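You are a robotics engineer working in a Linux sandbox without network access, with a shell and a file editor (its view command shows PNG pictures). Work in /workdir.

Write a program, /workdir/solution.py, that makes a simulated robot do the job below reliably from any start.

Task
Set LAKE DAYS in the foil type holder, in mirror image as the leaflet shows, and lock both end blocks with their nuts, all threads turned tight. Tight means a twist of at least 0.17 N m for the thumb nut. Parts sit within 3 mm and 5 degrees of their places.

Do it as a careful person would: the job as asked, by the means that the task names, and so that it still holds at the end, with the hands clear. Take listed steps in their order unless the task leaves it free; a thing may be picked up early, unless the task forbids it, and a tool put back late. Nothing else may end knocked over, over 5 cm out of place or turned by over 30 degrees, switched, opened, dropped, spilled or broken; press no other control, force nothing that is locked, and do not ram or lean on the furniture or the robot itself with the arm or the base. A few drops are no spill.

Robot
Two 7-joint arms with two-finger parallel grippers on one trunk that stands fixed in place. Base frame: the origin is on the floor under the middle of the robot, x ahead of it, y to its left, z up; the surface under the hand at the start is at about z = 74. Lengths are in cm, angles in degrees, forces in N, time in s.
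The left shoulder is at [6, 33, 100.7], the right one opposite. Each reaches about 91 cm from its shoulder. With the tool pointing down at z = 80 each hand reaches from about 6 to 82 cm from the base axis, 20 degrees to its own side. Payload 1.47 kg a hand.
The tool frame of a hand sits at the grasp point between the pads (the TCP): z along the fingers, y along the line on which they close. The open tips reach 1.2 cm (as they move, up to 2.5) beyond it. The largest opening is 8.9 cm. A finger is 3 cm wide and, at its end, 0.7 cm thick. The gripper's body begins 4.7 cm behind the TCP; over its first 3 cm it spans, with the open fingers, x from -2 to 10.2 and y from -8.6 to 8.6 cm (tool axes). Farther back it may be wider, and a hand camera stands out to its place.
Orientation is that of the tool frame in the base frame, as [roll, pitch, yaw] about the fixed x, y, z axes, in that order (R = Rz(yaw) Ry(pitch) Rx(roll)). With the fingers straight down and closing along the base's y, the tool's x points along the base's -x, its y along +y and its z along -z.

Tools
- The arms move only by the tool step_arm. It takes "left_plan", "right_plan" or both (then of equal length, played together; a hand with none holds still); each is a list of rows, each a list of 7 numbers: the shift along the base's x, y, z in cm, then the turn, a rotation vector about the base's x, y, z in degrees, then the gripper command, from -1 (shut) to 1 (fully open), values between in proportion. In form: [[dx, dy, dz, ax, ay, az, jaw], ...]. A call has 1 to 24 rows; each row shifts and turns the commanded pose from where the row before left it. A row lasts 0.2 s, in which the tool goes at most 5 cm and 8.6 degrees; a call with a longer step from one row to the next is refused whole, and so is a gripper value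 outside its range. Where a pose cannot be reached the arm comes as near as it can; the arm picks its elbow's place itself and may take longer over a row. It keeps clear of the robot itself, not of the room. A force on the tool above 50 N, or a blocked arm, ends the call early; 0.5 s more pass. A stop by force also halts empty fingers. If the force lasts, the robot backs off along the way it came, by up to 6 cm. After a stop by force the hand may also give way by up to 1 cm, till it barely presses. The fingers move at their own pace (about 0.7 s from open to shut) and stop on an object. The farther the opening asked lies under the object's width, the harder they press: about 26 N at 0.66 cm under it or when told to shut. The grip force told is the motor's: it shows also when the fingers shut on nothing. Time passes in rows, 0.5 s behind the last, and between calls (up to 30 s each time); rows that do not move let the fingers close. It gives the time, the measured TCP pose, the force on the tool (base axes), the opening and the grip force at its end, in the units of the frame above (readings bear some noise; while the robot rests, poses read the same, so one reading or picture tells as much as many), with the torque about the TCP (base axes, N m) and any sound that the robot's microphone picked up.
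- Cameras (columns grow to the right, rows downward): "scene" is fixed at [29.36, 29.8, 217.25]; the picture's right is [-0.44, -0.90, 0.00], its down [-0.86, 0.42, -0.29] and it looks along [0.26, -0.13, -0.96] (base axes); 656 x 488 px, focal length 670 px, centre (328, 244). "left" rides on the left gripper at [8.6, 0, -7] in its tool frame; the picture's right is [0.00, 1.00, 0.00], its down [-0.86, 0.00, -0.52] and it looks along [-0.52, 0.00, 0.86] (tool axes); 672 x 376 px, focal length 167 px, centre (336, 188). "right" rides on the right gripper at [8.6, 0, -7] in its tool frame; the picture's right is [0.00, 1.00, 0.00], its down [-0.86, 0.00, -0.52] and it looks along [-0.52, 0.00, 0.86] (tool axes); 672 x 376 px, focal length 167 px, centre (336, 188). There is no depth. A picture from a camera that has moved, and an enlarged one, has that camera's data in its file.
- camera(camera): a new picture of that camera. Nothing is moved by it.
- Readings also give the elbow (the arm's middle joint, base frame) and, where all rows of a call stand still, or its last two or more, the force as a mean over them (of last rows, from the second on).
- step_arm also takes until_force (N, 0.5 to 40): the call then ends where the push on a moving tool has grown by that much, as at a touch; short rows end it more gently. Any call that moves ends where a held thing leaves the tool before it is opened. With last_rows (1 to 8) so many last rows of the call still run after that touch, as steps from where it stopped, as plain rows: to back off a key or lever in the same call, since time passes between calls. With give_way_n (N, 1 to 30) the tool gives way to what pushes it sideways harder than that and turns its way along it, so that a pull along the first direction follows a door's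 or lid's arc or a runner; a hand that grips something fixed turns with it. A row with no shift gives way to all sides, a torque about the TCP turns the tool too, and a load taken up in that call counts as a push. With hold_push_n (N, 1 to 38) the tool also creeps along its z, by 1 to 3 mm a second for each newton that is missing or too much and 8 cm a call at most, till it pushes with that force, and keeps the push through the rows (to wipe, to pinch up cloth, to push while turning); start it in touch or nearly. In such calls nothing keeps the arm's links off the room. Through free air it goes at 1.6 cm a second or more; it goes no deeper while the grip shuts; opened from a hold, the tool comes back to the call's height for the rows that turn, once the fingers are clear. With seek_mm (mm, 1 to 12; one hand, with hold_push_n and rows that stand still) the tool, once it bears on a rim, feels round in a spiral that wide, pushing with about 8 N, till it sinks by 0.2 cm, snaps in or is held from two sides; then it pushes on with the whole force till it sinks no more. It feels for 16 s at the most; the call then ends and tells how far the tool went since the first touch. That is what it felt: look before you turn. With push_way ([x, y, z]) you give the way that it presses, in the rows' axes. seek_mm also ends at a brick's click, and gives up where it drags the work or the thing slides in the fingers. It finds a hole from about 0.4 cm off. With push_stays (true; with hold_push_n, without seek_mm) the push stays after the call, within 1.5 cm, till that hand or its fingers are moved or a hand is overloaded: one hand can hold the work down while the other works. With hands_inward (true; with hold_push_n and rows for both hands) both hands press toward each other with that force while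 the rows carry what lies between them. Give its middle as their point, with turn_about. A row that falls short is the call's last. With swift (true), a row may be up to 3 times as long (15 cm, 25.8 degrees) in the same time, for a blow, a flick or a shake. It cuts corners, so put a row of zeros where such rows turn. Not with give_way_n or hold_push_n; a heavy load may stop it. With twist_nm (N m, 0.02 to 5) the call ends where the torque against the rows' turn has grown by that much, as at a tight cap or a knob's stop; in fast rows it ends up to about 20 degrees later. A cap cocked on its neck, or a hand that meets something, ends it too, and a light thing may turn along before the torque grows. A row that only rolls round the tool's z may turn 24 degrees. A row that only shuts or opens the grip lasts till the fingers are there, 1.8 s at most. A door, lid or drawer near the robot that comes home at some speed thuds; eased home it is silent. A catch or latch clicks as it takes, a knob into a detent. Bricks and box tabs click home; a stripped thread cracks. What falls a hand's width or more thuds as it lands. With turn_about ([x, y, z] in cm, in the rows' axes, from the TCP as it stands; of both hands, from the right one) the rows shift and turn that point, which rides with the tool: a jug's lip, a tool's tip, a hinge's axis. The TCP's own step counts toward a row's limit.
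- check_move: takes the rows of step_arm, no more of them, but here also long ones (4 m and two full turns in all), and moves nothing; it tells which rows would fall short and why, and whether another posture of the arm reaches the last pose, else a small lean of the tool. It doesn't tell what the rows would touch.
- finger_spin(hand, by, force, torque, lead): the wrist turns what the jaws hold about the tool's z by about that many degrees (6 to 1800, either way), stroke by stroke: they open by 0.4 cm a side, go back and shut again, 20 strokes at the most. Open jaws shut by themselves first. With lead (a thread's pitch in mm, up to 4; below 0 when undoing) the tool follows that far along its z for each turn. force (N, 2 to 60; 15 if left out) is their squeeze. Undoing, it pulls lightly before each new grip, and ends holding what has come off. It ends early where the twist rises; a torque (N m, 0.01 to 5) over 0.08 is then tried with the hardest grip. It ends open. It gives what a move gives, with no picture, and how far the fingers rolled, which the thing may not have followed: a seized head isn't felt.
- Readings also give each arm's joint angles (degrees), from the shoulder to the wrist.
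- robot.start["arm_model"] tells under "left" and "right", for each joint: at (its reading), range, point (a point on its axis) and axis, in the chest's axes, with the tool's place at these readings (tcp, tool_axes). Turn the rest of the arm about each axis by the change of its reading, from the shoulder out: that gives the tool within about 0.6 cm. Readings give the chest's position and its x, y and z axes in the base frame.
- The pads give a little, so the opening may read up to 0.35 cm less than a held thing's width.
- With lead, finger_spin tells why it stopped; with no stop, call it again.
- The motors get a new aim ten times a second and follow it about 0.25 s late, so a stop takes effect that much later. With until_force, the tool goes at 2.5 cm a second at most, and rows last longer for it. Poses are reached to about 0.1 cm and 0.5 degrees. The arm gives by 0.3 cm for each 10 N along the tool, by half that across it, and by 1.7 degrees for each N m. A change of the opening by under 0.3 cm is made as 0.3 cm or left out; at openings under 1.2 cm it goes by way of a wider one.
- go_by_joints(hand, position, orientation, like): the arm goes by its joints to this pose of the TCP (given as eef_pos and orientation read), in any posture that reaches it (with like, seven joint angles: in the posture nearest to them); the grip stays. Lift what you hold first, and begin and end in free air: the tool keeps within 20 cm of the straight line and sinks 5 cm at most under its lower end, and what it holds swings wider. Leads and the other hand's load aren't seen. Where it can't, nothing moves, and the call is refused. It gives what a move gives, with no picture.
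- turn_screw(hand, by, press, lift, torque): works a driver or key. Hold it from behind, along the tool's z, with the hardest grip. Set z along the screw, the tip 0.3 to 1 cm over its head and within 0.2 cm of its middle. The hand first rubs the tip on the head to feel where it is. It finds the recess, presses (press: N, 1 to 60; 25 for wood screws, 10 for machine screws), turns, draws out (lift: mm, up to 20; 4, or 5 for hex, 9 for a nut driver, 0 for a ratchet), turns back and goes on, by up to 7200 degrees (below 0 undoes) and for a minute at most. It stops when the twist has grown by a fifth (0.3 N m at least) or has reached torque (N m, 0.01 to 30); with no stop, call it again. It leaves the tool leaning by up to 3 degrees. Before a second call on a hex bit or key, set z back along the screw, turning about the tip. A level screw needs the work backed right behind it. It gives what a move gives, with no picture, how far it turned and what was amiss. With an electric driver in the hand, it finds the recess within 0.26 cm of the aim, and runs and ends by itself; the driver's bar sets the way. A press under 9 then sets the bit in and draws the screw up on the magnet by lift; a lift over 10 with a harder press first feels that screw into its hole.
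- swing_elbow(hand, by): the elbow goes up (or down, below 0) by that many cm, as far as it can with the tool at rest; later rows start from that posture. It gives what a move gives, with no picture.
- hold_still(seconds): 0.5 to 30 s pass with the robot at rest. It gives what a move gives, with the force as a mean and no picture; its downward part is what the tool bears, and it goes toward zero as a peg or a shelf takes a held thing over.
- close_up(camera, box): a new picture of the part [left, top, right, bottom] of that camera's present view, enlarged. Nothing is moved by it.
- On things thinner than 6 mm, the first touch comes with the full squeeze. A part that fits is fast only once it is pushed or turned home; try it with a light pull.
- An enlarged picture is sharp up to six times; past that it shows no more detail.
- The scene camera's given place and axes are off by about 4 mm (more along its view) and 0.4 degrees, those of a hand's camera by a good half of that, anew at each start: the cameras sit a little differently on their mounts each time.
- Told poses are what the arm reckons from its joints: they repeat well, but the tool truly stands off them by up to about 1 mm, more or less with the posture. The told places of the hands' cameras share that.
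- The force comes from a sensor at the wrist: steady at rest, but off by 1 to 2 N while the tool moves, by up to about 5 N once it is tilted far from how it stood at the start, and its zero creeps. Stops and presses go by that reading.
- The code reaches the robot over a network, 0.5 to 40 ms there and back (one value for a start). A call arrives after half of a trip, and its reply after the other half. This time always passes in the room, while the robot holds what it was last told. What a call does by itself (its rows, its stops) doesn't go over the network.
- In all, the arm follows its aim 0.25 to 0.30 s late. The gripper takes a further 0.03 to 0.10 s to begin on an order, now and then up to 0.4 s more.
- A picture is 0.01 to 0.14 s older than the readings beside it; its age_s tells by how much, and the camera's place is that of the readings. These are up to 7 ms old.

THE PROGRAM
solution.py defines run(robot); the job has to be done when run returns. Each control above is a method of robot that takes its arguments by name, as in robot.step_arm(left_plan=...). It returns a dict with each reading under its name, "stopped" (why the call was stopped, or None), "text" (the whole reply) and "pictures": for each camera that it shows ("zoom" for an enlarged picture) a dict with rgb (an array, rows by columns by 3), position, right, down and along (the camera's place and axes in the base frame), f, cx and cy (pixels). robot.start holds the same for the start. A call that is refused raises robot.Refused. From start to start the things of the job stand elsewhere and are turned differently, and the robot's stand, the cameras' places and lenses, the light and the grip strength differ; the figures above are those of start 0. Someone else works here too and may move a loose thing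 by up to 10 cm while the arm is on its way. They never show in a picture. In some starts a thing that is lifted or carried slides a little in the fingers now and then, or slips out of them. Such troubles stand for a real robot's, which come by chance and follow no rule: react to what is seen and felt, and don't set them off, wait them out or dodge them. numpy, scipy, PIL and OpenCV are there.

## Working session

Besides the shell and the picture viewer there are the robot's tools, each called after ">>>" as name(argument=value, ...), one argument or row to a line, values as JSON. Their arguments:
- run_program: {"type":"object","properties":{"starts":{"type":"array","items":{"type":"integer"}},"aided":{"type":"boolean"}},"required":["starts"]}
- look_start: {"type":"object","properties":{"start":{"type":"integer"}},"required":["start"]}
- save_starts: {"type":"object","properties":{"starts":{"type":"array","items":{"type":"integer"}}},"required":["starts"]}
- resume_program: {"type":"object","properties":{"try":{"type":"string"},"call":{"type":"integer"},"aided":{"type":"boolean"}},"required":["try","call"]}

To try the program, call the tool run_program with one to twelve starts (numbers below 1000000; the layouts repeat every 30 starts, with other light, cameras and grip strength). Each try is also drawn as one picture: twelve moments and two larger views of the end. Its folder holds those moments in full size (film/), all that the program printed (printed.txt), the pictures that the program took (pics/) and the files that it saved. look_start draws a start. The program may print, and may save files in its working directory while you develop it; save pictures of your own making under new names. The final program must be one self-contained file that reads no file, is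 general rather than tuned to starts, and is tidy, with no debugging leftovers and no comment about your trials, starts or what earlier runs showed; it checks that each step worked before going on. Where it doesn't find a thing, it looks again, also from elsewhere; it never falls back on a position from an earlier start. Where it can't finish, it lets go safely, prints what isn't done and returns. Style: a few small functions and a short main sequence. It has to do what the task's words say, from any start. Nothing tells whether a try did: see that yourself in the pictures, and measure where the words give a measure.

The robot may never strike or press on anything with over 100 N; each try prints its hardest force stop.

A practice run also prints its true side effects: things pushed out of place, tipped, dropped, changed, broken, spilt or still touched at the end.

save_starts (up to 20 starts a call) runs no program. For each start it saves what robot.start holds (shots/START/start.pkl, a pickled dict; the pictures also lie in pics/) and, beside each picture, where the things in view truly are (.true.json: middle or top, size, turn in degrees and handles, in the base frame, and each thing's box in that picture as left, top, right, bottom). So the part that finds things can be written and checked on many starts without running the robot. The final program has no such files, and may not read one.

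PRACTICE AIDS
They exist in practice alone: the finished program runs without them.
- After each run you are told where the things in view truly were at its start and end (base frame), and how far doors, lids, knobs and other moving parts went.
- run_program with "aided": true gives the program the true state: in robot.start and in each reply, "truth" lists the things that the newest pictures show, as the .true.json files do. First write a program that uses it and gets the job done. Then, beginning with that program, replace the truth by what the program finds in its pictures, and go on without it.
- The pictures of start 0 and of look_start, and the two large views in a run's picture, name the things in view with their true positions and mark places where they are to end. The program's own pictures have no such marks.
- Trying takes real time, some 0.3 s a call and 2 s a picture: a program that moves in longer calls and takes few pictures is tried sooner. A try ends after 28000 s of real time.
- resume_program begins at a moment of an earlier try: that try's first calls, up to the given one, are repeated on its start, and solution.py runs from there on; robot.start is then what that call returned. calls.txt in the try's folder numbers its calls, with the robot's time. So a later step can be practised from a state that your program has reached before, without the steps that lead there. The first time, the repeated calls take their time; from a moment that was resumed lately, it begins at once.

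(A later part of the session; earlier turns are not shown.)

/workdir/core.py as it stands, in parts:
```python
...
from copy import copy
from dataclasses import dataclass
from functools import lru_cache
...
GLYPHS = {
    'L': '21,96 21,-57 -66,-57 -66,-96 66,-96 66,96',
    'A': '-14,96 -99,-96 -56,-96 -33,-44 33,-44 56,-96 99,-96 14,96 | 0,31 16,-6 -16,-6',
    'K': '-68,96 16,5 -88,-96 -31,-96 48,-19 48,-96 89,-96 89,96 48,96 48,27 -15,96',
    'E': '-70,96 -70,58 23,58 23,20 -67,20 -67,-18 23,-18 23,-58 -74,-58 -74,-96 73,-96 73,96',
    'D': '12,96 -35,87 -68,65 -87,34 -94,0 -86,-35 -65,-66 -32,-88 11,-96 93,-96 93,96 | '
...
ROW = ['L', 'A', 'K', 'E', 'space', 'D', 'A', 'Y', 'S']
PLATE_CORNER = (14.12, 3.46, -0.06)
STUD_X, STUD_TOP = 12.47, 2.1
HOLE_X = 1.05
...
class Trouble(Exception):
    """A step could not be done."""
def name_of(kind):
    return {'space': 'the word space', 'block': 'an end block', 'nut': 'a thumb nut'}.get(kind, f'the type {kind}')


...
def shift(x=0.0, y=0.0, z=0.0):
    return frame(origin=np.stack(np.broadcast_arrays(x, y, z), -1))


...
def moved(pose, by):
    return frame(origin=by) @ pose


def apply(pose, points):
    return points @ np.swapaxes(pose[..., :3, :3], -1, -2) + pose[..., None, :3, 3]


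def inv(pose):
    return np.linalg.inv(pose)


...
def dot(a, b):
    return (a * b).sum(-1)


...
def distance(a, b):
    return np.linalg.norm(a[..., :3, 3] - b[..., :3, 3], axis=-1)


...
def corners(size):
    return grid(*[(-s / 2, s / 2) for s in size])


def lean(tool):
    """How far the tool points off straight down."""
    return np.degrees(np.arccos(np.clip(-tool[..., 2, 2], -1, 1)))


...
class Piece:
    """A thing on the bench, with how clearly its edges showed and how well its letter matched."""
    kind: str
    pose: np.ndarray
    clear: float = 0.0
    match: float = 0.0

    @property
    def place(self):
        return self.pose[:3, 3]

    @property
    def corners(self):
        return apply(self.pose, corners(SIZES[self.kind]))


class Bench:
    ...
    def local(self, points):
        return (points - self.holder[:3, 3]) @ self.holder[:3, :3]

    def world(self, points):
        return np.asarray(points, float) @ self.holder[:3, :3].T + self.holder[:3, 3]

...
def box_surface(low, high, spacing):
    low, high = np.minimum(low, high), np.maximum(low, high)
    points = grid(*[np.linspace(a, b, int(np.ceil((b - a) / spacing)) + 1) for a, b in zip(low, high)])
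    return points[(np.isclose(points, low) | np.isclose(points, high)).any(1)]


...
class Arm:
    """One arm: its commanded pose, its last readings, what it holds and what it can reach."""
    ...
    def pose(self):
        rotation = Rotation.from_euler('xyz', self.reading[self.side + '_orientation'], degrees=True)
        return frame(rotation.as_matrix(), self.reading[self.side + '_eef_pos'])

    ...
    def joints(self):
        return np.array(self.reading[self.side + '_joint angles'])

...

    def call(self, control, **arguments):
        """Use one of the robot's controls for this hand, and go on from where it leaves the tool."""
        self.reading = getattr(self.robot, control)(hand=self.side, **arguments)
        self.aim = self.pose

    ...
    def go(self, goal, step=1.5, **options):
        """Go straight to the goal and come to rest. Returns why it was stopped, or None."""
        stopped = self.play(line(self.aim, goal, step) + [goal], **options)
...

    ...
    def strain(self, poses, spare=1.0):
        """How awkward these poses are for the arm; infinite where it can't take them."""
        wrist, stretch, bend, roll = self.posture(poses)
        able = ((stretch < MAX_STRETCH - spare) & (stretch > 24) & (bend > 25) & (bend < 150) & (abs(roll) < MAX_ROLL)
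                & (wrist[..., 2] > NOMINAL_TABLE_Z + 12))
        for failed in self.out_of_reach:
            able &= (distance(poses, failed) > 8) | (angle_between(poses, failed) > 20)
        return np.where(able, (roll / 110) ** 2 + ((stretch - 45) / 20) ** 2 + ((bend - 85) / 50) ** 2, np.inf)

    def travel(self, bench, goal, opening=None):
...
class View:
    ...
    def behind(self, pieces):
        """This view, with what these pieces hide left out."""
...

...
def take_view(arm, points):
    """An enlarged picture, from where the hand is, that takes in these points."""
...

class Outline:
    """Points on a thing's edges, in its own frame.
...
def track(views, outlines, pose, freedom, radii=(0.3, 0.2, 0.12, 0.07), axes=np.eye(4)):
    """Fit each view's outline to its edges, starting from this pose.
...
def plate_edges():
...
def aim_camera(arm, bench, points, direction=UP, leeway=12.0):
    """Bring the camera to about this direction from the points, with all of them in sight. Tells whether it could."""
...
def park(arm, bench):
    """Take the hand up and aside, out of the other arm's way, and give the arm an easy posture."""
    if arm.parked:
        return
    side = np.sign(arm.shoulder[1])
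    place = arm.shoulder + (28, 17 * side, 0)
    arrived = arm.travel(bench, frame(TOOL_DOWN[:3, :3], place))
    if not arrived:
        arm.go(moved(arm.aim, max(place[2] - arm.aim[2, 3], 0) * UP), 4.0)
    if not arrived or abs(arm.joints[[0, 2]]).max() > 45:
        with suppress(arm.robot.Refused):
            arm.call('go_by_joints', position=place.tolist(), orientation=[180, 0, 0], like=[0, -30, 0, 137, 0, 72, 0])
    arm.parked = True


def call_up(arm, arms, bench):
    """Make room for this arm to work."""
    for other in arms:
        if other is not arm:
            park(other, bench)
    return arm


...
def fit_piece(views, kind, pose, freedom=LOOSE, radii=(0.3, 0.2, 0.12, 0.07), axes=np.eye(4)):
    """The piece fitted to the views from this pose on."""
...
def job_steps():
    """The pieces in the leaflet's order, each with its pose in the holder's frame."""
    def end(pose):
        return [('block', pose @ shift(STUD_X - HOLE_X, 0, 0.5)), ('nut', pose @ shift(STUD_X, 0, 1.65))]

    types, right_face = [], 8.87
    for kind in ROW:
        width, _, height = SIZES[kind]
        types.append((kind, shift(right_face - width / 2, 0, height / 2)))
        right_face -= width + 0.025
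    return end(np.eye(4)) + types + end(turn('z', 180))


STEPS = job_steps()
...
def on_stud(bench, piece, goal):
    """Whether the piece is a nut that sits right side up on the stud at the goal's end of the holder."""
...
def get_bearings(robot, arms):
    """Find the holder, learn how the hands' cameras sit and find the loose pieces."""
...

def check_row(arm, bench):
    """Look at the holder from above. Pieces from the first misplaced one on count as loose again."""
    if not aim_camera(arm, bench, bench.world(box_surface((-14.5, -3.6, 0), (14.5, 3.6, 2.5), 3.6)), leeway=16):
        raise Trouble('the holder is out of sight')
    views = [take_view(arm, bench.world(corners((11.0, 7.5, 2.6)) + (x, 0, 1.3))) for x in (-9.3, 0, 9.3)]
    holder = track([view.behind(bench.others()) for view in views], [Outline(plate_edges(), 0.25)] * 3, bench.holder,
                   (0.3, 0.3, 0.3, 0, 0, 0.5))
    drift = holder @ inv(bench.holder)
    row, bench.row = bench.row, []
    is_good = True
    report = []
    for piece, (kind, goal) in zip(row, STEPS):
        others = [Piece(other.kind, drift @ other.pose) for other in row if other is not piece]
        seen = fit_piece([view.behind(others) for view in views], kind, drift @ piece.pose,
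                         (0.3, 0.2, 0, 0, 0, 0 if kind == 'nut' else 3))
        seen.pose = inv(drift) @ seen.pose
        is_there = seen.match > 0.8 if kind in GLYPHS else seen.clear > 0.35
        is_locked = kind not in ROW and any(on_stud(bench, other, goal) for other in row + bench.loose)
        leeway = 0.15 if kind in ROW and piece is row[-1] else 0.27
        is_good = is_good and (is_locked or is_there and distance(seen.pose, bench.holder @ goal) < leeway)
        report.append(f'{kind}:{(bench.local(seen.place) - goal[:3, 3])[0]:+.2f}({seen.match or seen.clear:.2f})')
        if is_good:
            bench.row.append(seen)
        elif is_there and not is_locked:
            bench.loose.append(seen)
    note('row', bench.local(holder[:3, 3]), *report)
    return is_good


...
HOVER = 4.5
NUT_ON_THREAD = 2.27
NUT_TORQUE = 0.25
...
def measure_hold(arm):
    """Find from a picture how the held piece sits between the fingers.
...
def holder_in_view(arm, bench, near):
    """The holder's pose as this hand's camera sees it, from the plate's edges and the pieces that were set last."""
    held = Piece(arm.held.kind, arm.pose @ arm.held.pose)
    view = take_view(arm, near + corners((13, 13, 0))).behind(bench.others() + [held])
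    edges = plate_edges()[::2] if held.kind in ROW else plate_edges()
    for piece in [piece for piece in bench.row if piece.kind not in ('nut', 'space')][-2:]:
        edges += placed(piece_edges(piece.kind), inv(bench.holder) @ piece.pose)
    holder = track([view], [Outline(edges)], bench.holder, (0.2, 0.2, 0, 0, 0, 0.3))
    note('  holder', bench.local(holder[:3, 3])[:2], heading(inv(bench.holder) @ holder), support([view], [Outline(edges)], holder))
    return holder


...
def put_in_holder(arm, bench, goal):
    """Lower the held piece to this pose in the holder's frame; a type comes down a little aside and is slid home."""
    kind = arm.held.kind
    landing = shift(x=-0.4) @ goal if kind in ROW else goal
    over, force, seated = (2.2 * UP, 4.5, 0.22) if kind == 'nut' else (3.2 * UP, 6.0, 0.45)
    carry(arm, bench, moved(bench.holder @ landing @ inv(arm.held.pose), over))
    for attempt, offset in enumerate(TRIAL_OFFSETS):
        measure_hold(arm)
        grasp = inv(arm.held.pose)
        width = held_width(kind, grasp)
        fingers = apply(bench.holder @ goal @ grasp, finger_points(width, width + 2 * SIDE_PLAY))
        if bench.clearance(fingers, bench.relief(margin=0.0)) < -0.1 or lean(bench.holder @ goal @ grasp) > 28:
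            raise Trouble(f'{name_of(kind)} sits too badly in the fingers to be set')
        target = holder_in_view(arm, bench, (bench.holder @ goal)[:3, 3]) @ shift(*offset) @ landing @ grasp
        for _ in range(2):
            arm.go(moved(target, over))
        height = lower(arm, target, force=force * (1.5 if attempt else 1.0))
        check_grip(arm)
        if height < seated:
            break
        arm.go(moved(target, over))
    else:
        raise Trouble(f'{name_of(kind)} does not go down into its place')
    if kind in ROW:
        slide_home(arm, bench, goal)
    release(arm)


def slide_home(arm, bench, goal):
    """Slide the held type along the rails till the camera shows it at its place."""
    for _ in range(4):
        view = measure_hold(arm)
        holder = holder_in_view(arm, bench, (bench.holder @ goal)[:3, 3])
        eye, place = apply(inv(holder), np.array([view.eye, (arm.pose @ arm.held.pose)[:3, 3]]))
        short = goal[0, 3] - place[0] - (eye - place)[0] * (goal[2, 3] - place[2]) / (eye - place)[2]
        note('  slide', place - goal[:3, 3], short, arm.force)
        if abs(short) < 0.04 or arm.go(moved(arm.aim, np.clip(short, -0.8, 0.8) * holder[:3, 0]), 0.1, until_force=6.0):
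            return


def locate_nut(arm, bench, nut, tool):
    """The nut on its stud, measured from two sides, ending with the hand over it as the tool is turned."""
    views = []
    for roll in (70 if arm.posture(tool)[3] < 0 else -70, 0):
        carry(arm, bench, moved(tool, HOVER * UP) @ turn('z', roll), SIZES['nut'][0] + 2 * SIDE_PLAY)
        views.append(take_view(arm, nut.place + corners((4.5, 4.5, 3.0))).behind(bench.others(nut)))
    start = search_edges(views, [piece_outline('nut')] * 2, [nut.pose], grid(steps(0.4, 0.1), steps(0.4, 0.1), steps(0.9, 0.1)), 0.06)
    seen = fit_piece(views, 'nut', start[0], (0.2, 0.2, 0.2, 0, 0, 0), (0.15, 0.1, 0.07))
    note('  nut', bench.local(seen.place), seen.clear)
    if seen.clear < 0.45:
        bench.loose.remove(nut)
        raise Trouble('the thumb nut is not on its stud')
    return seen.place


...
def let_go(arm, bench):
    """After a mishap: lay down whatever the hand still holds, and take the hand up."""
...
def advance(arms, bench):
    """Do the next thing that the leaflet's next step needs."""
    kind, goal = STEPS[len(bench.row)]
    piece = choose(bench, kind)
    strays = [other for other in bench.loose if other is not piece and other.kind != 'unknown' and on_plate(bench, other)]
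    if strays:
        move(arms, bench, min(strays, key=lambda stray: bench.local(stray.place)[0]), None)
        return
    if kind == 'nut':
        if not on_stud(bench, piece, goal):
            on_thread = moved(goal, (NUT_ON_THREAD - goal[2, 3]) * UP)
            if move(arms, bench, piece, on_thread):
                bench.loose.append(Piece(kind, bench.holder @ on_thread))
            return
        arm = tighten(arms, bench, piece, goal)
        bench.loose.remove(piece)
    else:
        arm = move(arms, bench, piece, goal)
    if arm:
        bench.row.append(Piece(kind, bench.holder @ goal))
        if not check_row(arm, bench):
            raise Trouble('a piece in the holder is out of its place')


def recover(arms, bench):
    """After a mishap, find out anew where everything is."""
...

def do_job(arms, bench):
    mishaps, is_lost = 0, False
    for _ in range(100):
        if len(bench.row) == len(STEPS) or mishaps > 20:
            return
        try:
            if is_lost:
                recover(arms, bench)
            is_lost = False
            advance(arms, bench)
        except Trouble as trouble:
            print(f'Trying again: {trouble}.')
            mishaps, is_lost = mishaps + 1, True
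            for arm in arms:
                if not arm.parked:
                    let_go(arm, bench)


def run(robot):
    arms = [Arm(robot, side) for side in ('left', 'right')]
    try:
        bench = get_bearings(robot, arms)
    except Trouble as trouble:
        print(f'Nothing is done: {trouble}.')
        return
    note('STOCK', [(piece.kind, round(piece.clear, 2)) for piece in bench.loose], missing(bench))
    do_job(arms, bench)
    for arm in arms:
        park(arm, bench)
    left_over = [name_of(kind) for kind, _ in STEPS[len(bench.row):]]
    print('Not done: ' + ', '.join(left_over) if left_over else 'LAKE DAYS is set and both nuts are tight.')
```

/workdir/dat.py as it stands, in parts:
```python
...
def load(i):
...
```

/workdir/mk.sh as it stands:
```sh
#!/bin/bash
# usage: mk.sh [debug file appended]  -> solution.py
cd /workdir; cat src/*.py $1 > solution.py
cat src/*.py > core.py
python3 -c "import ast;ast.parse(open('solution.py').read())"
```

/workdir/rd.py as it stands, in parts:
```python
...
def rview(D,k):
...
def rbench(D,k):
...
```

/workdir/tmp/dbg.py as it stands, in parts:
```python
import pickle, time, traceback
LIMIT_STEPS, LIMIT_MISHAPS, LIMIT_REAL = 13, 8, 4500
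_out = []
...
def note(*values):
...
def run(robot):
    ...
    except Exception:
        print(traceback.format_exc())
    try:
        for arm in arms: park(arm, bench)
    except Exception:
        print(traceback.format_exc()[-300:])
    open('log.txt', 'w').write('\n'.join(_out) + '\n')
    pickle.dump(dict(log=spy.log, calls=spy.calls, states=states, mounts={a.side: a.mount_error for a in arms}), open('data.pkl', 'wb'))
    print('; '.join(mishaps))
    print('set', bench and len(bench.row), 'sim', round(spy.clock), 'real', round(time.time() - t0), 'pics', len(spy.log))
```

```bash
cd /workdir && cat > tmp/truth018.py <<'EOF'
T={11:(-1.5,[-9.6,-7.7,-5.5,-3.6,-2.2,-0.5,1.7,4.2,6.3],[-12.9,9.9,-14.0,10.9]),
17:(-6.5,[-14.6,-12.7,-10.5,-8.6,-7.1,-5.4,-3.2,-0.9,1.2],[-17.9,4.8,-18.9,6.0]),
33:(-6.5,[-14.6,-12.7,-10.5,-8.6,-7.2,-5.4,-3.2,-0.9,1.2],[-17.9,4.8,-19.0,5.9]),
31:(3.5,[-4.6,-2.6,-0.5,1.4,2.9,4.6,6.8,9.1,11.2],[-7.9,14.9,-8.9,16.0]),
34:(-1.5,[-9.6,-7.6,-5.5,-3.6,-2.1,-0.4,1.8,4.1,6.3],[-12.9,9.8,-13.9,11.0]),
36:(3.5,[-4.5,-2.6,-0.5,1.4,2.9,4.6,6.8,9.1,11.4],[-7.9,14.8,-8.9,16.0]),
39:(-1.5,[-9.5,-7.6,-5.4,-3.5,-2.0,-0.3,1.9,4.2,6.3],[-12.9,9.9,-13.9,11.0]),
43:(3.5,[-4.6,-2.7,-0.5,1.4,2.8,4.5,6.7,9.0,11.3],[-7.9,14.9,-9.0,15.9]),
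44:(3.5,[-4.6,-2.7,-0.5,1.4,2.9,4.5,6.7,9.1,11.2],[-7.9,14.9,-8.9,16.0]),
49:(-1.5,[-9.6,-7.6,-5.5,-3.5,-2.1,-0.4,1.8,4.1,6.3],[-12.9,9.8,-13.9,11.0]),
53:(-1.5,[-9.6,-7.7,-5.5,-3.6,-2.2,-0.4,1.8,4.1,6.4],[-12.9,9.9,-13.9,11.0]),
54:(-1.5,[-9.6,-7.7,-5.5,-3.6,-2.1,-0.4,1.9,4.2,6.3],[-12.9,9.9,-13.9,11.0])}
EOF
cat > tmp/t_row2.py <<'EOF'
import sys,re; sys.path.insert(0,'/workdir'); sys.path.insert(0,'/workdir/tmp')
from rd import *
from truth018 import T
np.set_printoptions(suppress=True,precision=2,linewidth=200)
out=[]
for i,(c,ys,rest) in T.items():
    name=f'018_start{i}'
    L=[l for l in open(f'/workdir/runs/{name}/log.txt') if '] row ' in l and 'S:' in l]
    D=pickle.load(open(f'/workdir/runs/{name}/data.pkl','rb'))
    for tag,l in (('S',[l for l in L if l.count('block')==1][-1]),('B',[l for l in L if l.count('block')==2 and l.count('nut')==1][-1]),('N',L[-1])):
        k=int(re.search(r' p(\d+)\]',l).group(1))
        for j in (k-2,k-1,k): D['log'][j-1]['rgb']=cv2.imdecode(D['log'][j-1]['rgb'],1)
        out.append((i,tag,[D['log'][j-1] for j in (k-2,k-1,k)],D['mounts'],-(np.array(ys)-c-0.025)))
pickle.dump(out,open('tmp/rows018.pkl','wb'))
print('nuts',np.mean([[r[2]-c,r[3]-c] for c,_,r in T.values()],0).round(3),'blocks',np.mean([[r[0]-c,r[1]-c] for c,_,r in T.values()],0).round(3))
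EOF
python3 tmp/t_row2.py
cat > tmp/t_row3.py <<'EOF'
import sys,re; sys.path.insert(0,'/workdir')
from rd import *
import core
np.set_printoptions(suppress=True,precision=2,linewidth=200)
out=pickle.load(open('tmp/rows018.pkl','rb'))
def measure(V,b,zfree,corner):
    core.PLATE_CORNER=corner
    h=track([v.behind(b.others()) for v in V],[Outline(plate_edges(),0.25)]*3,b.holder,(0.3,0.3,zfree,0,0,0.5))
    drift=h@inv(b.holder); xs=[]
    for p in b.row:
        others=[Piece(o.kind,drift@o.pose) for o in b.row if o is not p]
        s=fit_piece([v.behind(others) for v in V],p.kind,drift@p.pose,(0.3,0.2,0,0,0,0 if p.kind=='nut' else 3))
        xs.append((inv(h)@s.pose)[0,3])
    return np.array(xs),b.local(h[:3,3])
for zfree,corner in eval(sys.argv[1]):
  for tag in 'SBN':
    E=[];N=[];Z=[]
    for i,t,P,mounts,true in out:
        if t!=tag: continue
        D=dict(log=P,mounts=mounts); V=[rview(D,j) for j in (1,2,3)]; b=rbench(D,3)
        xs,d=measure(V,b,zfree,corner); E.append(xs[2:11]-true); N.append([xs[1],xs[-1]]); Z.append(d)
    print(zfree,corner,tag,'meas-true',np.mean(E,0),'sd',np.std(E,0).mean().round(3),'nuts',np.mean(N,0),np.std(N,0),'drift',np.mean(Z,0))
EOF
python3 tmp/t_row3.py "[(0.3,(14.12,3.46,-0.06)),(0,(14.12,3.46,-0.06))]"
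```

```text
nuts [-12.43  12.47] blocks [-11.4   11.36]
0.3 (14.12, 3.46, -0.06) S meas-true [ 0.03  0.03  0.02 -0.01 -0.03 -0.02 -0.05 -0.08 -0.09] sd 0.035 nuts [12.49 -7.85] [0.02 0.05] drift [ 0.03 -0.01 -0.05]
0.3 (14.12, 3.46, -0.06) B meas-true [ 0.01  0.01 -0.01 -0.04 -0.06 -0.05 -0.07 -0.1  -0.11] sd 0.041 nuts [ 12.47 -11.41] [0.02 0.04] drift [ 0.06 -0.03 -0.1 ]
0.3 (14.12, 3.46, -0.06) N meas-true [-0.01 -0.02 -0.04 -0.07 -0.11 -0.1  -0.13 -0.16 -0.18] sd 0.047 nuts [ 12.46 -12.62] [0.01 0.05] drift [ 0.09 -0.04 -0.15]
0 (14.12, 3.46, -0.06) S meas-true [-0.01  0.01  0.   -0.02 -0.04 -0.03 -0.04 -0.07 -0.07] sd 0.049 nuts [12.45 -7.83] [0.03 0.07] drift [ 0.03 -0.02  0.  ]
0 (14.12, 3.46, -0.06) B meas-true [-0.    0.02  0.01  0.   -0.01  0.01  0.   -0.01 -0.01] sd 0.05 nuts [ 12.44 -11.28] [0.02 0.08] drift [ 0.01 -0.04  0.  ]
0 (14.12, 3.46, -0.06) N meas-true [-0.    0.03  0.03  0.02 -0.    0.02  0.01 -0.01 -0.  ] sd 0.048 nuts [ 12.45 -12.4 ] [0.01 0.06] drift [-0.02 -0.06  0.  ]
```

```bash
cd /workdir && python3 tmp/t_row3.py "[(0.3,(14.12,3.43,-0.06)),(0.3,(14.09,3.43,-0.06)),(0.3,(14.09,3.41,-0.06)),(0.3,(14.06,3.43,-0.06))]"
```

```text
0.3 (14.12, 3.43, -0.06) S meas-true [-0.04 -0.01 -0.01 -0.02 -0.03 -0.01 -0.02 -0.04 -0.02] sd 0.071 nuts [12.4  -7.78] [0.05 0.07] drift [ 0.02 -0.01  0.08]
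0.3 (14.12, 3.43, -0.06) B meas-true [0.01 0.04 0.03 0.03 0.01 0.04 0.03 0.03 0.04] sd 0.051 nuts [ 12.45 -11.24] [0.01 0.04] drift [-0.02 -0.03  0.03]
0.3 (14.12, 3.43, -0.06) N meas-true [-0.    0.02  0.02  0.01 -0.01  0.01  0.   -0.02 -0.01] sd 0.049 nuts [ 12.45 -12.42] [0.01 0.05] drift [-0.01 -0.04 -0.01]
0.3 (14.09, 3.43, -0.06) S meas-true [-0.04 -0.01 -0.01 -0.03 -0.04 -0.02 -0.03 -0.05 -0.04] sd 0.042 nuts [12.4  -7.79] [0.01 0.06] drift [ 0.03 -0.01  0.07]
0.3 (14.09, 3.43, -0.06) B meas-true [-0.02 -0.   -0.01 -0.01 -0.02 -0.01 -0.01 -0.02 -0.01] sd 0.05 nuts [ 12.41 -11.27] [0.01 0.06] drift [ 0.02 -0.03  0.02]
0.3 (14.09, 3.43, -0.06) N meas-true [-0.03 -0.01 -0.01 -0.02 -0.03 -0.02 -0.02 -0.05 -0.04] sd 0.043 nuts [ 12.42 -12.44] [0.01 0.03] drift [ 0.02 -0.04 -0.01]
0.3 (14.09, 3.41, -0.06) S meas-true [-0.08 -0.03 -0.02 -0.01 -0.06  0.02  0.03  0.04  0.06] sd 0.111 nuts [12.35 -7.69] [0.1 0.1] drift [-0.01 -0.01  0.19]
0.3 (14.09, 3.41, -0.06) B meas-true [ 0.    0.05  0.06  0.07 -0.01  0.1   0.11  0.13  0.15] sd 0.046 nuts [ 12.42 -11.28] [0.01 0.1 ] drift [-0.08 -0.03  0.14]
0.3 (14.09, 3.41, -0.06) N meas-true [-0.01  0.04  0.05  0.06  0.02  0.08  0.09  0.09  0.1 ] sd 0.046 nuts [ 12.43 -12.27] [0.01 0.04] drift [-0.08 -0.05  0.11]
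0.3 (14.06, 3.43, -0.06) S meas-true [-0.05 -0.02 -0.02 -0.03 -0.04 -0.02 -0.03 -0.05 -0.03] sd 0.038 nuts [12.39 -7.79] [0.01 0.06] drift [ 0.03 -0.01  0.08]
0.3 (14.06, 3.43, -0.06) B meas-true [-0.05 -0.03 -0.03 -0.04 -0.05 -0.03 -0.02 -0.04 -0.03] sd 0.04 nuts [ 12.39 -11.29] [0.01 0.04] drift [ 0.04 -0.03  0.03]
0.3 (14.06, 3.43, -0.06) N meas-true [-0.04 -0.02 -0.02 -0.03 -0.04 -0.03 -0.03 -0.05 -0.04] sd 0.039 nuts [ 12.4  -12.44] [0.01 0.02] drift [ 0.03 -0.05  0.01]
```

```bash
cd /workdir && cat > tmp/t_slide.py <<'EOF'
import sys,re,glob; sys.path.insert(0,'/workdir')
from rd import *
np.set_printoptions(suppress=True,precision=2,linewidth=200)
R=[]
for d in sorted(glob.glob(f'/workdir/runs/{sys.argv[1]}_*')):
    D=pickle.load(open(d+'/data.pkl','rb')); cur=[]
    for l in open(d+'/log.txt'):
        k=int(re.search(r' p(\d+)\]',l).group(1))
        if 'MOVE' in l: cur=[]
        if '  slide' in l:
            p=D['log'][k-1]; h=p['bench'][0]; t=inv(h)@p['tool']
            cur.append((float(re.search(r'\] (-?[\d.]+) \[',l).group(1)),t[0,3],p['hand'],t[0,0],p['held'][0],lean(t)))
        if '] row ' in l and cur:
            m=re.findall(r':([+-][\d.]+)\(',l); e=float(m[-1]); prev=float(m[-2])
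            R.append((d[-2:],cur,e,prev)); cur=[]
for hand in ('left','right'):
  for side in (1,-1):
    S=[r for r in R if r[1][0][2]==hand and r[1][0][3]*side>0 and len(r[1])>1]
    if not S: continue
    lag=np.array([r[1][0][0]-(r[1][1][1]-r[1][0][1]) for r in S])
    incons=np.array([r[1][1][0] for r in S])-lag
    # error that the first measurement would have left, had the tool gone exactly that far
    e1=np.array([r[2]+r[1][0][0]-(r[1][-1][1]-r[1][0][1]) for r in S if len(r[1])<4 and abs(r[1][-1][0])<0.04])
    e2=np.array([r[2]+r[1][-1][0] for r in S if abs(r[1][-1][0])<0.04])
    q=lambda a:np.percentile(a,[5,25,50,75,95])
    print(hand,'cam right' if side>0 else 'cam left',len(S),'lag',q(lag),'remeasure',q(incons),'\n    e first',q(e1),'e last',q(e2))
EOF
python3 tmp/t_slide.py 018; echo; grep -h "lower" -B3 runs/018_*/log.txt | awk '/ hold /{k=$5} /  lower/{ if(k!=""){gsub(/[\[\]]/," "); h=$7; n[k]++; if((k=="nut"&&h>0.22)||h>0.45){f[k]++; s[k]=s[k]" "h}}; k=""} END{for(k in n) print k,n[k],f[k]+0,s[k]}'
```

```text
A 26 0 
D 15 2  0.63 0.48
nut 26 2  0.31 0.24
block 26 2  2.1 2.19
E 14 0 
S 12 0 
space 13 0 
K 14 1  0.56
Y 12 0 
L 17 3  0.54 0.52 0.63Traceback (most recent call last):
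  File "/workdir/tmp/t_slide.py", line 8, in <module>
    k=int(re.search(r' p(\d+)\]',l).group(1))
          ^^^^^^^^^^^^^^^^^^^^^^^^^^^^^^^
AttributeError: 'NoneType' object has no attribute 'group'
```

```bash
cd /workdir && sed -i "s/        k=int(re.search(r' p(\\\\d+)\\\\\]',l).group(1))/        if not l.startswith('['): continue\n&/" tmp/t_slide.py && python3 tmp/t_slide.py 018
```

```text
left cam right 34 lag [-0.02  0.02  0.04  0.08  0.14] remeasure [-0.1  -0.05 -0.01  0.    0.06] 
    e first [-0.09 -0.06 -0.03  0.04  0.08] e last [-0.1  -0.07 -0.03 -0.01  0.02]
left cam left 13 lag [0.   0.05 0.05 0.08 0.11] remeasure [-0.04 -0.02 -0.    0.01  0.04] 
    e first [-0.16 -0.13 -0.06 -0.04 -0.01] e last [-0.11 -0.1  -0.07 -0.03  0.02]
right cam right 12 lag [-0.05 -0.03 -0.01  0.01  0.05] remeasure [-0.46 -0.13 -0.04  0.05  0.11] 
    e first [-0.06 -0.06 -0.01  0.04  0.07] e last [-0.12 -0.02 -0.01  0.04  0.1 ]
right cam left 58 lag [-0.06 -0.03 -0.01  0.02  0.05] remeasure [-0.04 -0.02  0.01  0.05  0.15] 
    e first [-0.11 -0.05 -0.    0.02  0.06] e last [-0.14 -0.06 -0.02  0.03  0.06]
```

```bash
cd /workdir && for r in runs/018_*; do grep -B7 -E "TROUBLE.*(out of its place|fell short)" $r/log.txt | sed "s/^/${r: -2} /; s/^\(..\) \[[^]]*\]/\1/; s/([01]\.[0-9]*)//g" | grep -v -E "again|holder \[|grip " | cut -c1-140; done
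```

```text
11   hold E [-0.16 -0.01  0.09] -4.43 far 0.18 aside 0.07 0.57 0.86 2.4
11   slide [0.05 0.02 0.16] 0.08 [-0.1  0.2 -0.4]
11   hold E [-0.1   0.02 -0.07] -7.48 far 0.01 aside 0.12 0.66 0.76 2.4
11   slide [0.1  0.01 0.21] 0.07 [ 0.2  0.4 -0.5]
11 row [0.01 0.   0.02] block:-0.00 nut:-0.01 L:+0.07 A:+0.09 K:+0.00 E:-0.18
11 TROUBLE a piece in the holder is out of its place
17   hold L [ 0.05  0.01 -0.04] 0.45 far -0.06 aside 0.01 0.74 0.84 2.4
17   slide [ 0.04 -0.05  0.02] -0.06 [ 3.   0.4 -0.4]
17   hold L [-0.06 -0.    0.03] -0.79 far 0.06 aside 0.03 0.71 0.83 2.4
17   slide [-0.05 -0.06  0.02] 0.03 [ 2.2 -0.8 -0.1]
17 row [ 0.01 -0.03 -0.02] block:+0.01 nut:+0.00 L:-0.19
17 TROUBLE a piece in the holder is out of its place
17 --
17   hold D [-0.05 -0.    0.06] 0.0 far 0.08 aside 0.0 0.68 0.63 2.4
17   slide [-0.2   0.04  0.3 ] -0.05 [-0.4 -0.3  0.5]
17   hold D [-0.1   0.03  0.09] 0.07 far 0.13 aside 0.03 0.68 0.64 2.4
17   slide [-0.28  0.04  0.31] 0.02 [-1.6 -1.   0.9]
17 row [-0.01 -0.02 -0.04] block:-0.70 nut:+0.00 L:+0.07 A:+0.10 K:+0.10 E:+0.10 space:+0.12 D:-0.20
17 TROUBLE a piece in the holder is out of its place
33 left_ft_force: [-0.3, 0.2, -0.9]
33 left_torque: [-0.01, -0.09, 0.05]
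33 left_finger_gap: 2.4
33 left_finger_force: 20.5
33 left_joint angles: [-56.9, 109.3, 97.6, 134.1, -83.9, 80.2, -175.5]
33 left_elbow: [25.6, 53.51, 91.7]
33 
33 TROUBLE the left hand was stopped on its way: the arm fell short
39   hold A [ 0.13 -0.02 -0.16] -0.09 far -0.21 aside 0.02 0.69 0.64 2.4
39   slide [0.09 0.01 0.05] -0.06 [-0.1  0.  -0.4]
39   hold A [ 0.25  0.01 -0.27] 0.24 far -0.36 aside 0.02 0.68 0.63 2.4
39   slide [-0.02  0.03  0.04] 0.05 [-0.6 -0.4 -1.1]
39 row [ 0.03 -0.04 -0.13] block:+0.09 nut:+0.03 L:-0.01 A:-0.21
39 TROUBLE a piece in the holder is out of its place
53 left_torque: [-0.08, -0.05, 0.01]
53 left_finger_gap: 3.16
53 left_finger_force: 0.2
53 left_joint angles: [175.2, -83.4, -89.0, 68.9, -84.1, 93.3, -24.0]
53 left_elbow: [35.38, 30.2, 104.2]
53 l
53 row [-0.01  0.07 -0.05] block:+0.09 nut:+0.03 L:+0.10 A:+0.11 K:-0.25
53 TROUBLE a piece in the holder is out of its place
```

```bash
cd /workdir && for r in runs/018_*; do grep -E "MOVE|TROUBLE|grip |STOP step" $r/log.txt | grep -B3 -E "TROUBLE.*(in the fingers|left the tool)" | grep -E "MOVE|TROUBLE|grip" | sed "s/^/${r: -2} /; s/^\(..\) \[\([0-9]*s\) [^]]*\]/\1 \2/; s/the .* hand was stopped on its way: //; s/the commanded.*//; s/ \[[^]]*\]//" | cut -c1-90 | awk '/TROUBLE/{print p" || "$0; p=""; next} /MOVE/{p=$0;next} {p=p" g"$4" "$5}'; done
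```

```text
11 187s MOVE block right True 0.0 0.0 180.5 g2.4 2.4 || 11 205s TROUBLE an end block is not in the fingers as it should be
11 1109s MOVE block left False 7.5 7.5 1042.8 g5.0 5.01 || 11 1127s TROUBLE stopped in row 4 (left hand): the held thing left the tool; 
17 676s MOVE E right True 0.0 0.0 669.5 g2.4 2.4 || 17 692s TROUBLE stopped in row 4 (right hand): the held thing left the tool; 
17 748s MOVE E right False 52.5 37.5 740.8 g1.75 1.76 || 17 771s TROUBLE the type E is not in the fingers as it should be
17 1074s MOVE D right False 0.0 0.0 1073.6 g2.4 2.4 || 17 1094s TROUBLE the type D is not in the fingers as it should be
17 1148s MOVE D left False 23.6 7.5 1121.7 g2.4 2.4 || 17 1169s TROUBLE stopped in row 7 (left hand): the held thing left the tool; 
17 1648s MOVE block left False 7.5 7.5 1620.0 g5.0 4.99 || 17 1668s TROUBLE stopped in row 16 (left hand): the held thing left the tool; 
31 622s MOVE D left False 22.5 22.5 594.4 g2.15 2.16 || 31 642s TROUBLE the type D is not in the fingers as it should be
31 728s MOVE D left True 0.0 0.0 721.2 g2.4 2.4 || 31 744s TROUBLE stopped in row 4 (left hand): the held thing left the tool; 
34 160s MOVE nut right True 0.0 0.0 160.3 g2.4 2.42 || 34 172s TROUBLE stopped in row 7 (right hand): the held thing left the tool; 
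34 689s MOVE S right True 0.0 0.0 689.2 g2.4 2.42 || 34 701s TROUBLE stopped in row 8 (right hand): the held thing left the tool; 
36 378s MOVE A right True 0.0 0.0 348.2 g2.4 2.4 || 36 394s TROUBLE stopped in row 4 (right hand): the held thing left the tool; 
39 455s MOVE L right True 0.0 0.0 448.2 g2.4 2.4 || 39 472s TROUBLE stopped in row 4 (right hand): the held thing left the tool; 
39 512s MOVE L right True 0.0 0.0 511.9 g2.4 2.4 || 39 529s TROUBLE the type L is not in the fingers as it should be
39 608s MOVE A left True 0.0 0.0 557.4 g2.4 2.4 || 39 627s TROUBLE stopped in row 8 (left hand): the held thing left the tool; 
39 1078s MOVE D left True 0.0 0.0 1018.7 g2.4 2.4 || 39 1094s TROUBLE the type D is not in the fingers as it should be
49 763s MOVE A right True 0.0 0.0 756.6 g2.4 2.41 || 49 781s TROUBLE stopped in row 6 (right hand): the held thing left the tool; 
```

```bash
cd /workdir && cat > tmp/t_j.py <<'EOF'
import sys,re,glob; sys.path.insert(0,'/workdir')
from rd import *
np.set_printoptions(suppress=True,precision=0,linewidth=200)
if len(sys.argv)>2:
    D=pickle.load(open(f'/workdir/runs/{sys.argv[1]}/data.pkl','rb')); side=sys.argv[2]
    for n,name,r,kw in D['calls']:
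        if int(sys.argv[3])<=n<=int(sys.argv[4]) and (side+'_plan' in kw or kw.get('hand')==side):
            print(n,name[:4],len(kw.get(side+'_plan',[])),np.array(r[side+'_eef_pos']),np.array(r[side+'_orientation']),np.array(r[side+'_joint angles']),np.array(r[side+'_elbow']),'SHORT' if 'out of reach' in r['text'] else '')
else:
    for d in sorted(glob.glob(f'/workdir/runs/{sys.argv[1]}_*')):
        D=pickle.load(open(d+'/data.pkl','rb')); s=d[-2:]
        for side in ('left','right'):
            C=[c for c in D['calls'][8:] if side+'_plan' in c[3]]
            J=np.array([c[2][side+'_joint angles'] for c in C]); E=np.array([c[2][side+'_elbow'] for c in C])
            s+=f" {side} max|j|{abs(J).max(0)} elbow z {E[:,2].min():.0f} short {[c[0] for c in C if 'out of reach' in c[2]['text']]}"
        print(s)
EOF
python3 tmp/t_j.py 018
```

```text
11 left max|j|[140.  66. 130. 161.  46.  88. 135.] elbow z 109 short [] right max|j|[151.  68. 144. 160.  78.  82. 133.] elbow z 109 short []
17 left max|j|[ 70.  61.  60. 161.  97.  87. 142.] elbow z 110 short [] right max|j|[123.  73. 128. 160.  99. 104. 145.] elbow z 109 short []
31 left max|j|[ 95.  74.  52. 161.  51. 105. 114.] elbow z 108 short [] right max|j|[127.  74. 142. 160.  67. 100. 139.] elbow z 107 short []
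33 left max|j|[115. 109. 130. 157.  84. 113. 176.] elbow z 92 short [174] right max|j|[ 46.  56.  45. 160.  36.  75. 128.] elbow z 114 short []
34 left max|j|[ 86.  61.  36. 160.  46.  83. 112.] elbow z 111 short [] right max|j|[ 41.  63.  33. 158.  24.  83. 148.] elbow z 110 short []
36 left max|j|[ 60.  51.  42. 155.  24.  85. 143.] elbow z 115 short [] right max|j|[ 60.  62.  32. 154.  25.  83. 118.] elbow z 110 short []
39 left max|j|[129.  66. 144. 160.  68.  98. 140.] elbow z 110 short [] right max|j|[110.  65.  60. 160.  42.  85. 115.] elbow z 110 short []
43 left max|j|[ 57.  60.  54. 161.  76.  89. 143.] elbow z 112 short [] right max|j|[ 36.  66.  43. 160.  38.  74. 127.] elbow z 108 short []
44 left max|j|[117.  83. 154. 152.  39.  87. 126.] elbow z 102 short [] right max|j|[ 38.  66.  31. 160.  24.  83.  78.] elbow z 108 short []
49 left max|j|[ 59.  57.  50. 161.  54.  83. 130.] elbow z 113 short [] right max|j|[ 64.  55.  48. 159.  62.  86. 139.] elbow z 113 short []
53 left max|j|[176.  92. 126. 160.  88. 124. 138.] elbow z 103 short [203, 205] right max|j|[ 58.  56.  47. 154.  32.  83. 120.] elbow z 113 short []
54 left max|j|[152.  66. 145. 158.  50.  90. 132.] elbow z 110 short [] right max|j|[ 69.  62.  38. 160.  33.  76. 122.] elbow z 110 short []
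```

```bash
cd /workdir && python3 tmp/t_j.py 018_start53 left 150 207 | awk 'NR%2==1' | cut -c1-150; echo; python3 tmp/t_j.py 018_start33 left 150 175 | awk 'NR%2==0'| cut -c1-150
```

```text
181 step 15 [62. 41. 83.] [180.   0. -76.] [ 125.  -42. -123.  101.  -41.   60.  -58.] [ 22.  48. 120.] 
184 step 1 [62. 41. 79.] [-180.   -0.  -76.] [ 127.  -47. -126.  102.  -45.   55.  -56.] [ 24.  49. 118.] 
186 step 15 [60. -4. 84.] [-180.    0.  -90.] [175. -76. -97.  70. -75.  88. -26.] [ 35.  30. 107.] 
190 step 2 [60. -4. 84.] [-180.    0.  -90.] [175. -80. -91.  70. -81.  93. -25.] [ 35.  30. 106.] 
194 step 5 [60. -4. 81.] [180.   0. -90.] [175. -84. -91.  69. -84.  92. -25.] [ 36.  30. 104.] 
200 step 4 [60. -4. 81.] [179.   0. -89.] [175. -85. -90.  69. -85.  92. -24.] [ 35.  30. 103.] 
204 step 1 [60. -4. 81.] [179.   0. -89.] [176. -86. -88.  69. -87.  94. -24.] [ 36.  30. 103.] 
206 step 14 [53. -1. 86.] [172. -13. -14.] [149. -80. -85. 109. -88.  79.  64.] [ 34.  43. 106.] 

155 step 3 [ 60. -14.  81.] [-180.   -7.  -90.] [ 32.  59.  14.  56.  -8.  61. -47.] [ 29.  17. 111.] 
161 step 3 [ 60. -14.  81.] [180.  -7. -90.] [ 32.  60.  14.  55.  -8.  62. -47.] [ 29.  17. 111.] 
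163 step 4 [ 60. -14.  84.] [-180.   -7.  -90.] [ 32.  58.  14.  54.  -7.  65. -47.] [ 28.  17. 112.] 
168 step 13 [ 45. -34.  81.] [180. -52. -30.] [ 89.  61. -40.  82. -34.   6.  82.] [ 10.   5. 111.] 
171 step 1 [ 45. -34.  77.] [-180.  -52.  -30.] [ 89.  68. -42.  79. -32.   4.  86.] [ 10.   4. 108.] 
173 step 24 [42. -5. 84.] [-152.   13.  170.] [ -31.   38.   69.  133.  -53.   15. -117.] [ 25.  39. 123.] 
175 step 4 [41.  5. 87.] [-162.   27.  113.] [ -56.  102.  100.  134.  -78.   77. -175.] [26. 54. 95.] 
```

```bash
cd /workdir && python3 - <<'EOF'
s=open('tmp/t_row3.py').read()
s=s.replace("""    h=track([v.behind(b.others()) for v in V],[Outline(plate_edges(),0.25)]*3,b.holder,(0.3,0.3,zfree,0,0,0.5))
""","""    W=[v.behind(b.others()) for v in V]
    h=track(W,[Outline(plate_edges(),0.25)]*3,b.holder,(0.3,0.3,0,0,0,0.5))
    h=track(W,[Outline(plate_edges()[1::2],0.1)]*3,h,(0.3,0,zfree,0,0,0),axes=h)
""").replace("sd',np.std(E,0).mean().round(3)","sd',np.std(E,0).mean().round(3),'max',abs(np.array(E)).max().round(2)")
open('tmp/t_row3.py','w').write(s)
EOF
python3 tmp/t_row3.py "[(0.3,(14.12,3.45,-0.06)),(0.3,(14.10,3.45,-0.06))]"
```

```text
0.3 (14.12, 3.45, -0.06) S meas-true [-0.    0.01  0.   -0.02 -0.04 -0.03 -0.04 -0.07 -0.07] sd 0.038 max 0.15 nuts [12.45 -7.83] [0.01 0.06] drift [ 0.03 -0.01 -0.  ]
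0.3 (14.12, 3.45, -0.06) B meas-true [ 0.    0.01 -0.   -0.03 -0.05 -0.03 -0.04 -0.07 -0.07] sd 0.038 max 0.14 nuts [ 12.45 -11.36] [0.01 0.04] drift [ 0.04 -0.03 -0.06]
0.3 (14.12, 3.45, -0.06) N meas-true [-0.    0.01 -0.   -0.02 -0.04 -0.03 -0.04 -0.07 -0.08] sd 0.039 max 0.14 nuts [ 12.46 -12.49] [0.01 0.01] drift [ 0.02 -0.05 -0.06]
0.3 (14.1, 3.45, -0.06) S meas-true [-0.02  0.   -0.   -0.03 -0.04 -0.02 -0.04 -0.07 -0.06] sd 0.038 max 0.15 nuts [12.43 -7.82] [0.01 0.06] drift [ 0.03 -0.01  0.02]
0.3 (14.1, 3.45, -0.06) B meas-true [-0.01 -0.   -0.01 -0.03 -0.05 -0.03 -0.04 -0.06 -0.06] sd 0.038 max 0.13 nuts [ 12.43 -11.34] [0.01 0.04] drift [ 0.04 -0.03 -0.03]
0.3 (14.1, 3.45, -0.06) N meas-true [-0.02 -0.   -0.01 -0.02 -0.04 -0.03 -0.04 -0.06 -0.06] sd 0.039 max 0.13 nuts [ 12.44 -12.48] [0.01 0.01] drift [ 0.02 -0.05 -0.04]
```

```bash
cd /workdir && cat > ed.py <<'EOF'
def edit(name, *pairs):
    p=f'/workdir/src/{name}.py'; s=open(p).read()
    for old,new in pairs:
        if isinstance(old,tuple):
            a=s.index(old[0]); b=s.index(old[1],a) if old[1] else len(s)
            s=s[:a]+new+s[b:]
        else:
            assert s.count(old)==1,(name,old,s.count(old))
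            s=s.replace(old,new)
    open(p,'w').write(s)
EOF
python3 - <<'EOF'
import sys; sys.path.insert(0,'/workdir')
from ed import edit
edit('a_base',('(14.12, 3.46, -0.06)','(14.10, 3.45, -0.06)'),('12.47, 2.1','12.45, 2.1'))
edit('b_arm',
 ('''        return np.where(able, (roll / 110) ** 2 + ((stretch - 45) / 20) ** 2 + ((bend - 85) / 50) ** 2, np.inf)
''','''        crossing = np.maximum(-np.sign(self.shoulder[1]) * wrist[..., 1], 0)
        cost = (roll / 110) ** 2 + ((stretch - 45) / 20) ** 2 + ((bend - 85) / 50) ** 2 + (crossing / 10) ** 2
        return np.where(able, cost, np.inf)
'''),
 ('''    def call(self, control''','''    @property
    def twist(self):
        """How far the shoulder's joints have wound up."""
        return abs(self.joints[[0, 2]]).max()

    def call(self, control'''))
edit('d_holder',
 ('abs(arm.joints[[0, 2]]).max() > 45','arm.twist > 45'),
 ('''    """Make room for this arm to work."""
    for other in arms:
        if other is not arm:
''','''    """Make room for this arm to work, and unwind it if it needs that."""
    for other in arms:
        if other is not arm or arm.twist > 90:
'''))
edit('g_stock',
 ('width + 0.025','width + 0.03'),
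 (('def check_row(', None), '''def measure_row(arm, bench):
    """The pieces that are set, as a look from above shows them against the plate's edges."""
    if not aim_camera(arm, bench, bench.world(box_surface((-14.5, -3.6, 0), (14.5, 3.6, 2.5), 3.6)), leeway=16):
        raise Trouble('the holder is out of sight')
    views = [take_view(arm, bench.world(corners((11.0, 7.5, 2.6)) + (x, 0, 1.3))) for x in (-9.3, 0, 9.3)]
    plate = [view.behind(bench.others()) for view in views]
    holder = track(plate, [Outline(plate_edges(), 0.25)] * 3, bench.holder, (0.3, 0.3, 0, 0, 0, 0.5))
    holder = track(plate, [Outline(plate_edges()[1::2], 0.1)] * 3, holder, (0.3, 0, 0.3, 0, 0, 0), axes=holder)
    drift = holder @ inv(bench.holder)
    pieces = [Piece(piece.kind, drift @ piece.pose) for piece in bench.row]
    row = [fit_piece([view.behind(other for other in pieces if other is not piece) for view in views],
                     piece.kind, piece.pose, (0.3, 0.2, 0, 0, 0, 0 if piece.kind == 'nut' else 3)) for piece in pieces]
    note('row', bench.local(holder[:3, 3]), *[f'{p.kind}:{(inv(holder) @ p.pose - goal)[0, 3]:+.2f}({p.match or p.clear:.2f})' for p, (_, goal) in zip(row, STEPS)])
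    return [replace(piece, pose=inv(drift) @ piece.pose) for piece in row]


def is_seen(piece):
    return piece.match > 0.8 if piece.kind in GLYPHS else piece.clear > 0.35


def is_locked(bench, goal):
    """Whether a nut sits on the stud at the goal's end of the holder."""
    return any(on_stud(bench, piece, goal) for piece in bench.others())


def check_row(arm, bench):
    """Returns the first piece in the holder that is out of its place, if any.

    That one and those after it count as loose again, unless the last nut has shut the row.
    """
    row = measure_row(arm, bench)
    for number, (piece, (kind, goal)) in enumerate(zip(row, STEPS)):
        if kind not in ROW and is_locked(bench, goal):
            continue
        leeway = 0.15 if kind in ROW and piece is row[-1] else 0.26
        if not is_seen(piece) or distance(piece.pose, bench.holder @ goal) > leeway:
            if not is_locked(bench, STEPS[-1][1]):
                bench.loose += filter(is_seen, row[number:])
                del bench.row[number:]
            return piece
        if kind in ROW:
            bench.row[number] = piece
    return None


'''))
edit('a_base',('from dataclasses import dataclass','from dataclasses import dataclass, replace'))
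edit('i_act',
 ("if piece.kind not in ('nut', 'space')][-2:]:","if piece.kind != 'space'][-2:]:"),
 (('def slide_home(','def locate_nut('),'''def slide_home(arm, bench, goal):
    """Slide the held type along the rails by as much as the camera shows it to stand off its place."""
    view = measure_hold(arm)
    holder = holder_in_view(arm, bench, (bench.holder @ goal)[:3, 3])
    eye, place = apply(inv(holder), np.array([view.eye, (arm.pose @ arm.held.pose)[:3, 3]]))
    x = place[0] + (eye - place)[0] * (goal[2, 3] - place[2]) / (eye - place)[2]
    note('  slide', place - goal[:3, 3], goal[0, 3] - x, arm.force)
    target = moved(arm.pose, np.clip(goal[0, 3] - x, LANDING - 0.3, LANDING + 0.3) * holder[:3, 0])
    for _ in range(3):
        short = dot(target[:3, 3] - arm.pose[:3, 3], holder[:3, 0])
        if short < 0.03 or arm.go(moved(arm.aim, short * holder[:3, 0]), 0.1, until_force=6.0):
            break
    note('  slid', dot(target[:3, 3] - arm.pose[:3, 3], holder[:3, 0]), arm.force)


'''),
 ('shift(x=-0.4) @ goal','shift(x=-LANDING) @ goal'),
 ('NUT_ON_THREAD = 2.27','LANDING = 0.4\nNUT_ON_THREAD = 2.27'),
 ('if height < seated:','if height < (seated if attempt else 0.22):'))
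edit('z_main',
 ('''        if not check_row(arm, bench):
            raise Trouble('a piece in the holder is out of its place')
''','''        misplaced = check_row(arm, bench)
        if misplaced:
            raise Trouble(f'{name_of(misplaced.kind)} is out of its place in the holder')
'''),
 (('def do_job(', None), '''def do_job(arms, bench):
    """Work through the steps, taking stock again after each mishap. Returns the trouble that is left, if any."""
    mishaps, trouble = 0, None
    for _ in range(100):
        if len(bench.row) == len(STEPS) or mishaps > 20:
            break
        try:
            if trouble:
                print(f'Trying again: {trouble}.')
                recover(arms, bench)
            trouble = None
            advance(arms, bench)
        except Trouble as mishap:
            mishaps, trouble = mishaps + 1, mishap
            for arm in arms:
                if not arm.parked:
                    let_go(arm, bench)
    return trouble


def run(robot):
    arms = [Arm(robot, side) for side in ('left', 'right')]
    try:
        bench = get_bearings(robot, arms)
    except Trouble as trouble:
        print(f'Nothing is done: {trouble}.')
        return
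    trouble = do_job(arms, bench)
    for arm in arms:
        park(arm, bench)
    left_over = [f'{name_of(kind)} is not set' for kind, _ in STEPS[len(bench.row):]] + [str(trouble)] * bool(trouble)
    print('Not done: ' + '; '.join(left_over) if left_over else 'LAKE DAYS is set and both nuts are tight.')
'''))
EOF
sed -i "s/^    print('; '.join(mishaps))/    print(len(mishaps), 'mishaps')/; s/LIMIT_STEPS, LIMIT_MISHAPS, LIMIT_REAL = 13, 8, 4500/LIMIT_STEPS, LIMIT_MISHAPS, LIMIT_REAL = 13, 12, 5500/" tmp/dbg.py
cat >> tmp/dbg.py <<'EOF'


_print = print
def print(*a):
    if not str(a[0]).startswith('Trying again'): _print(*a)
EOF
./mk.sh tmp/dbg.py && python3 -c "import core"
```

```text
(no output)
```

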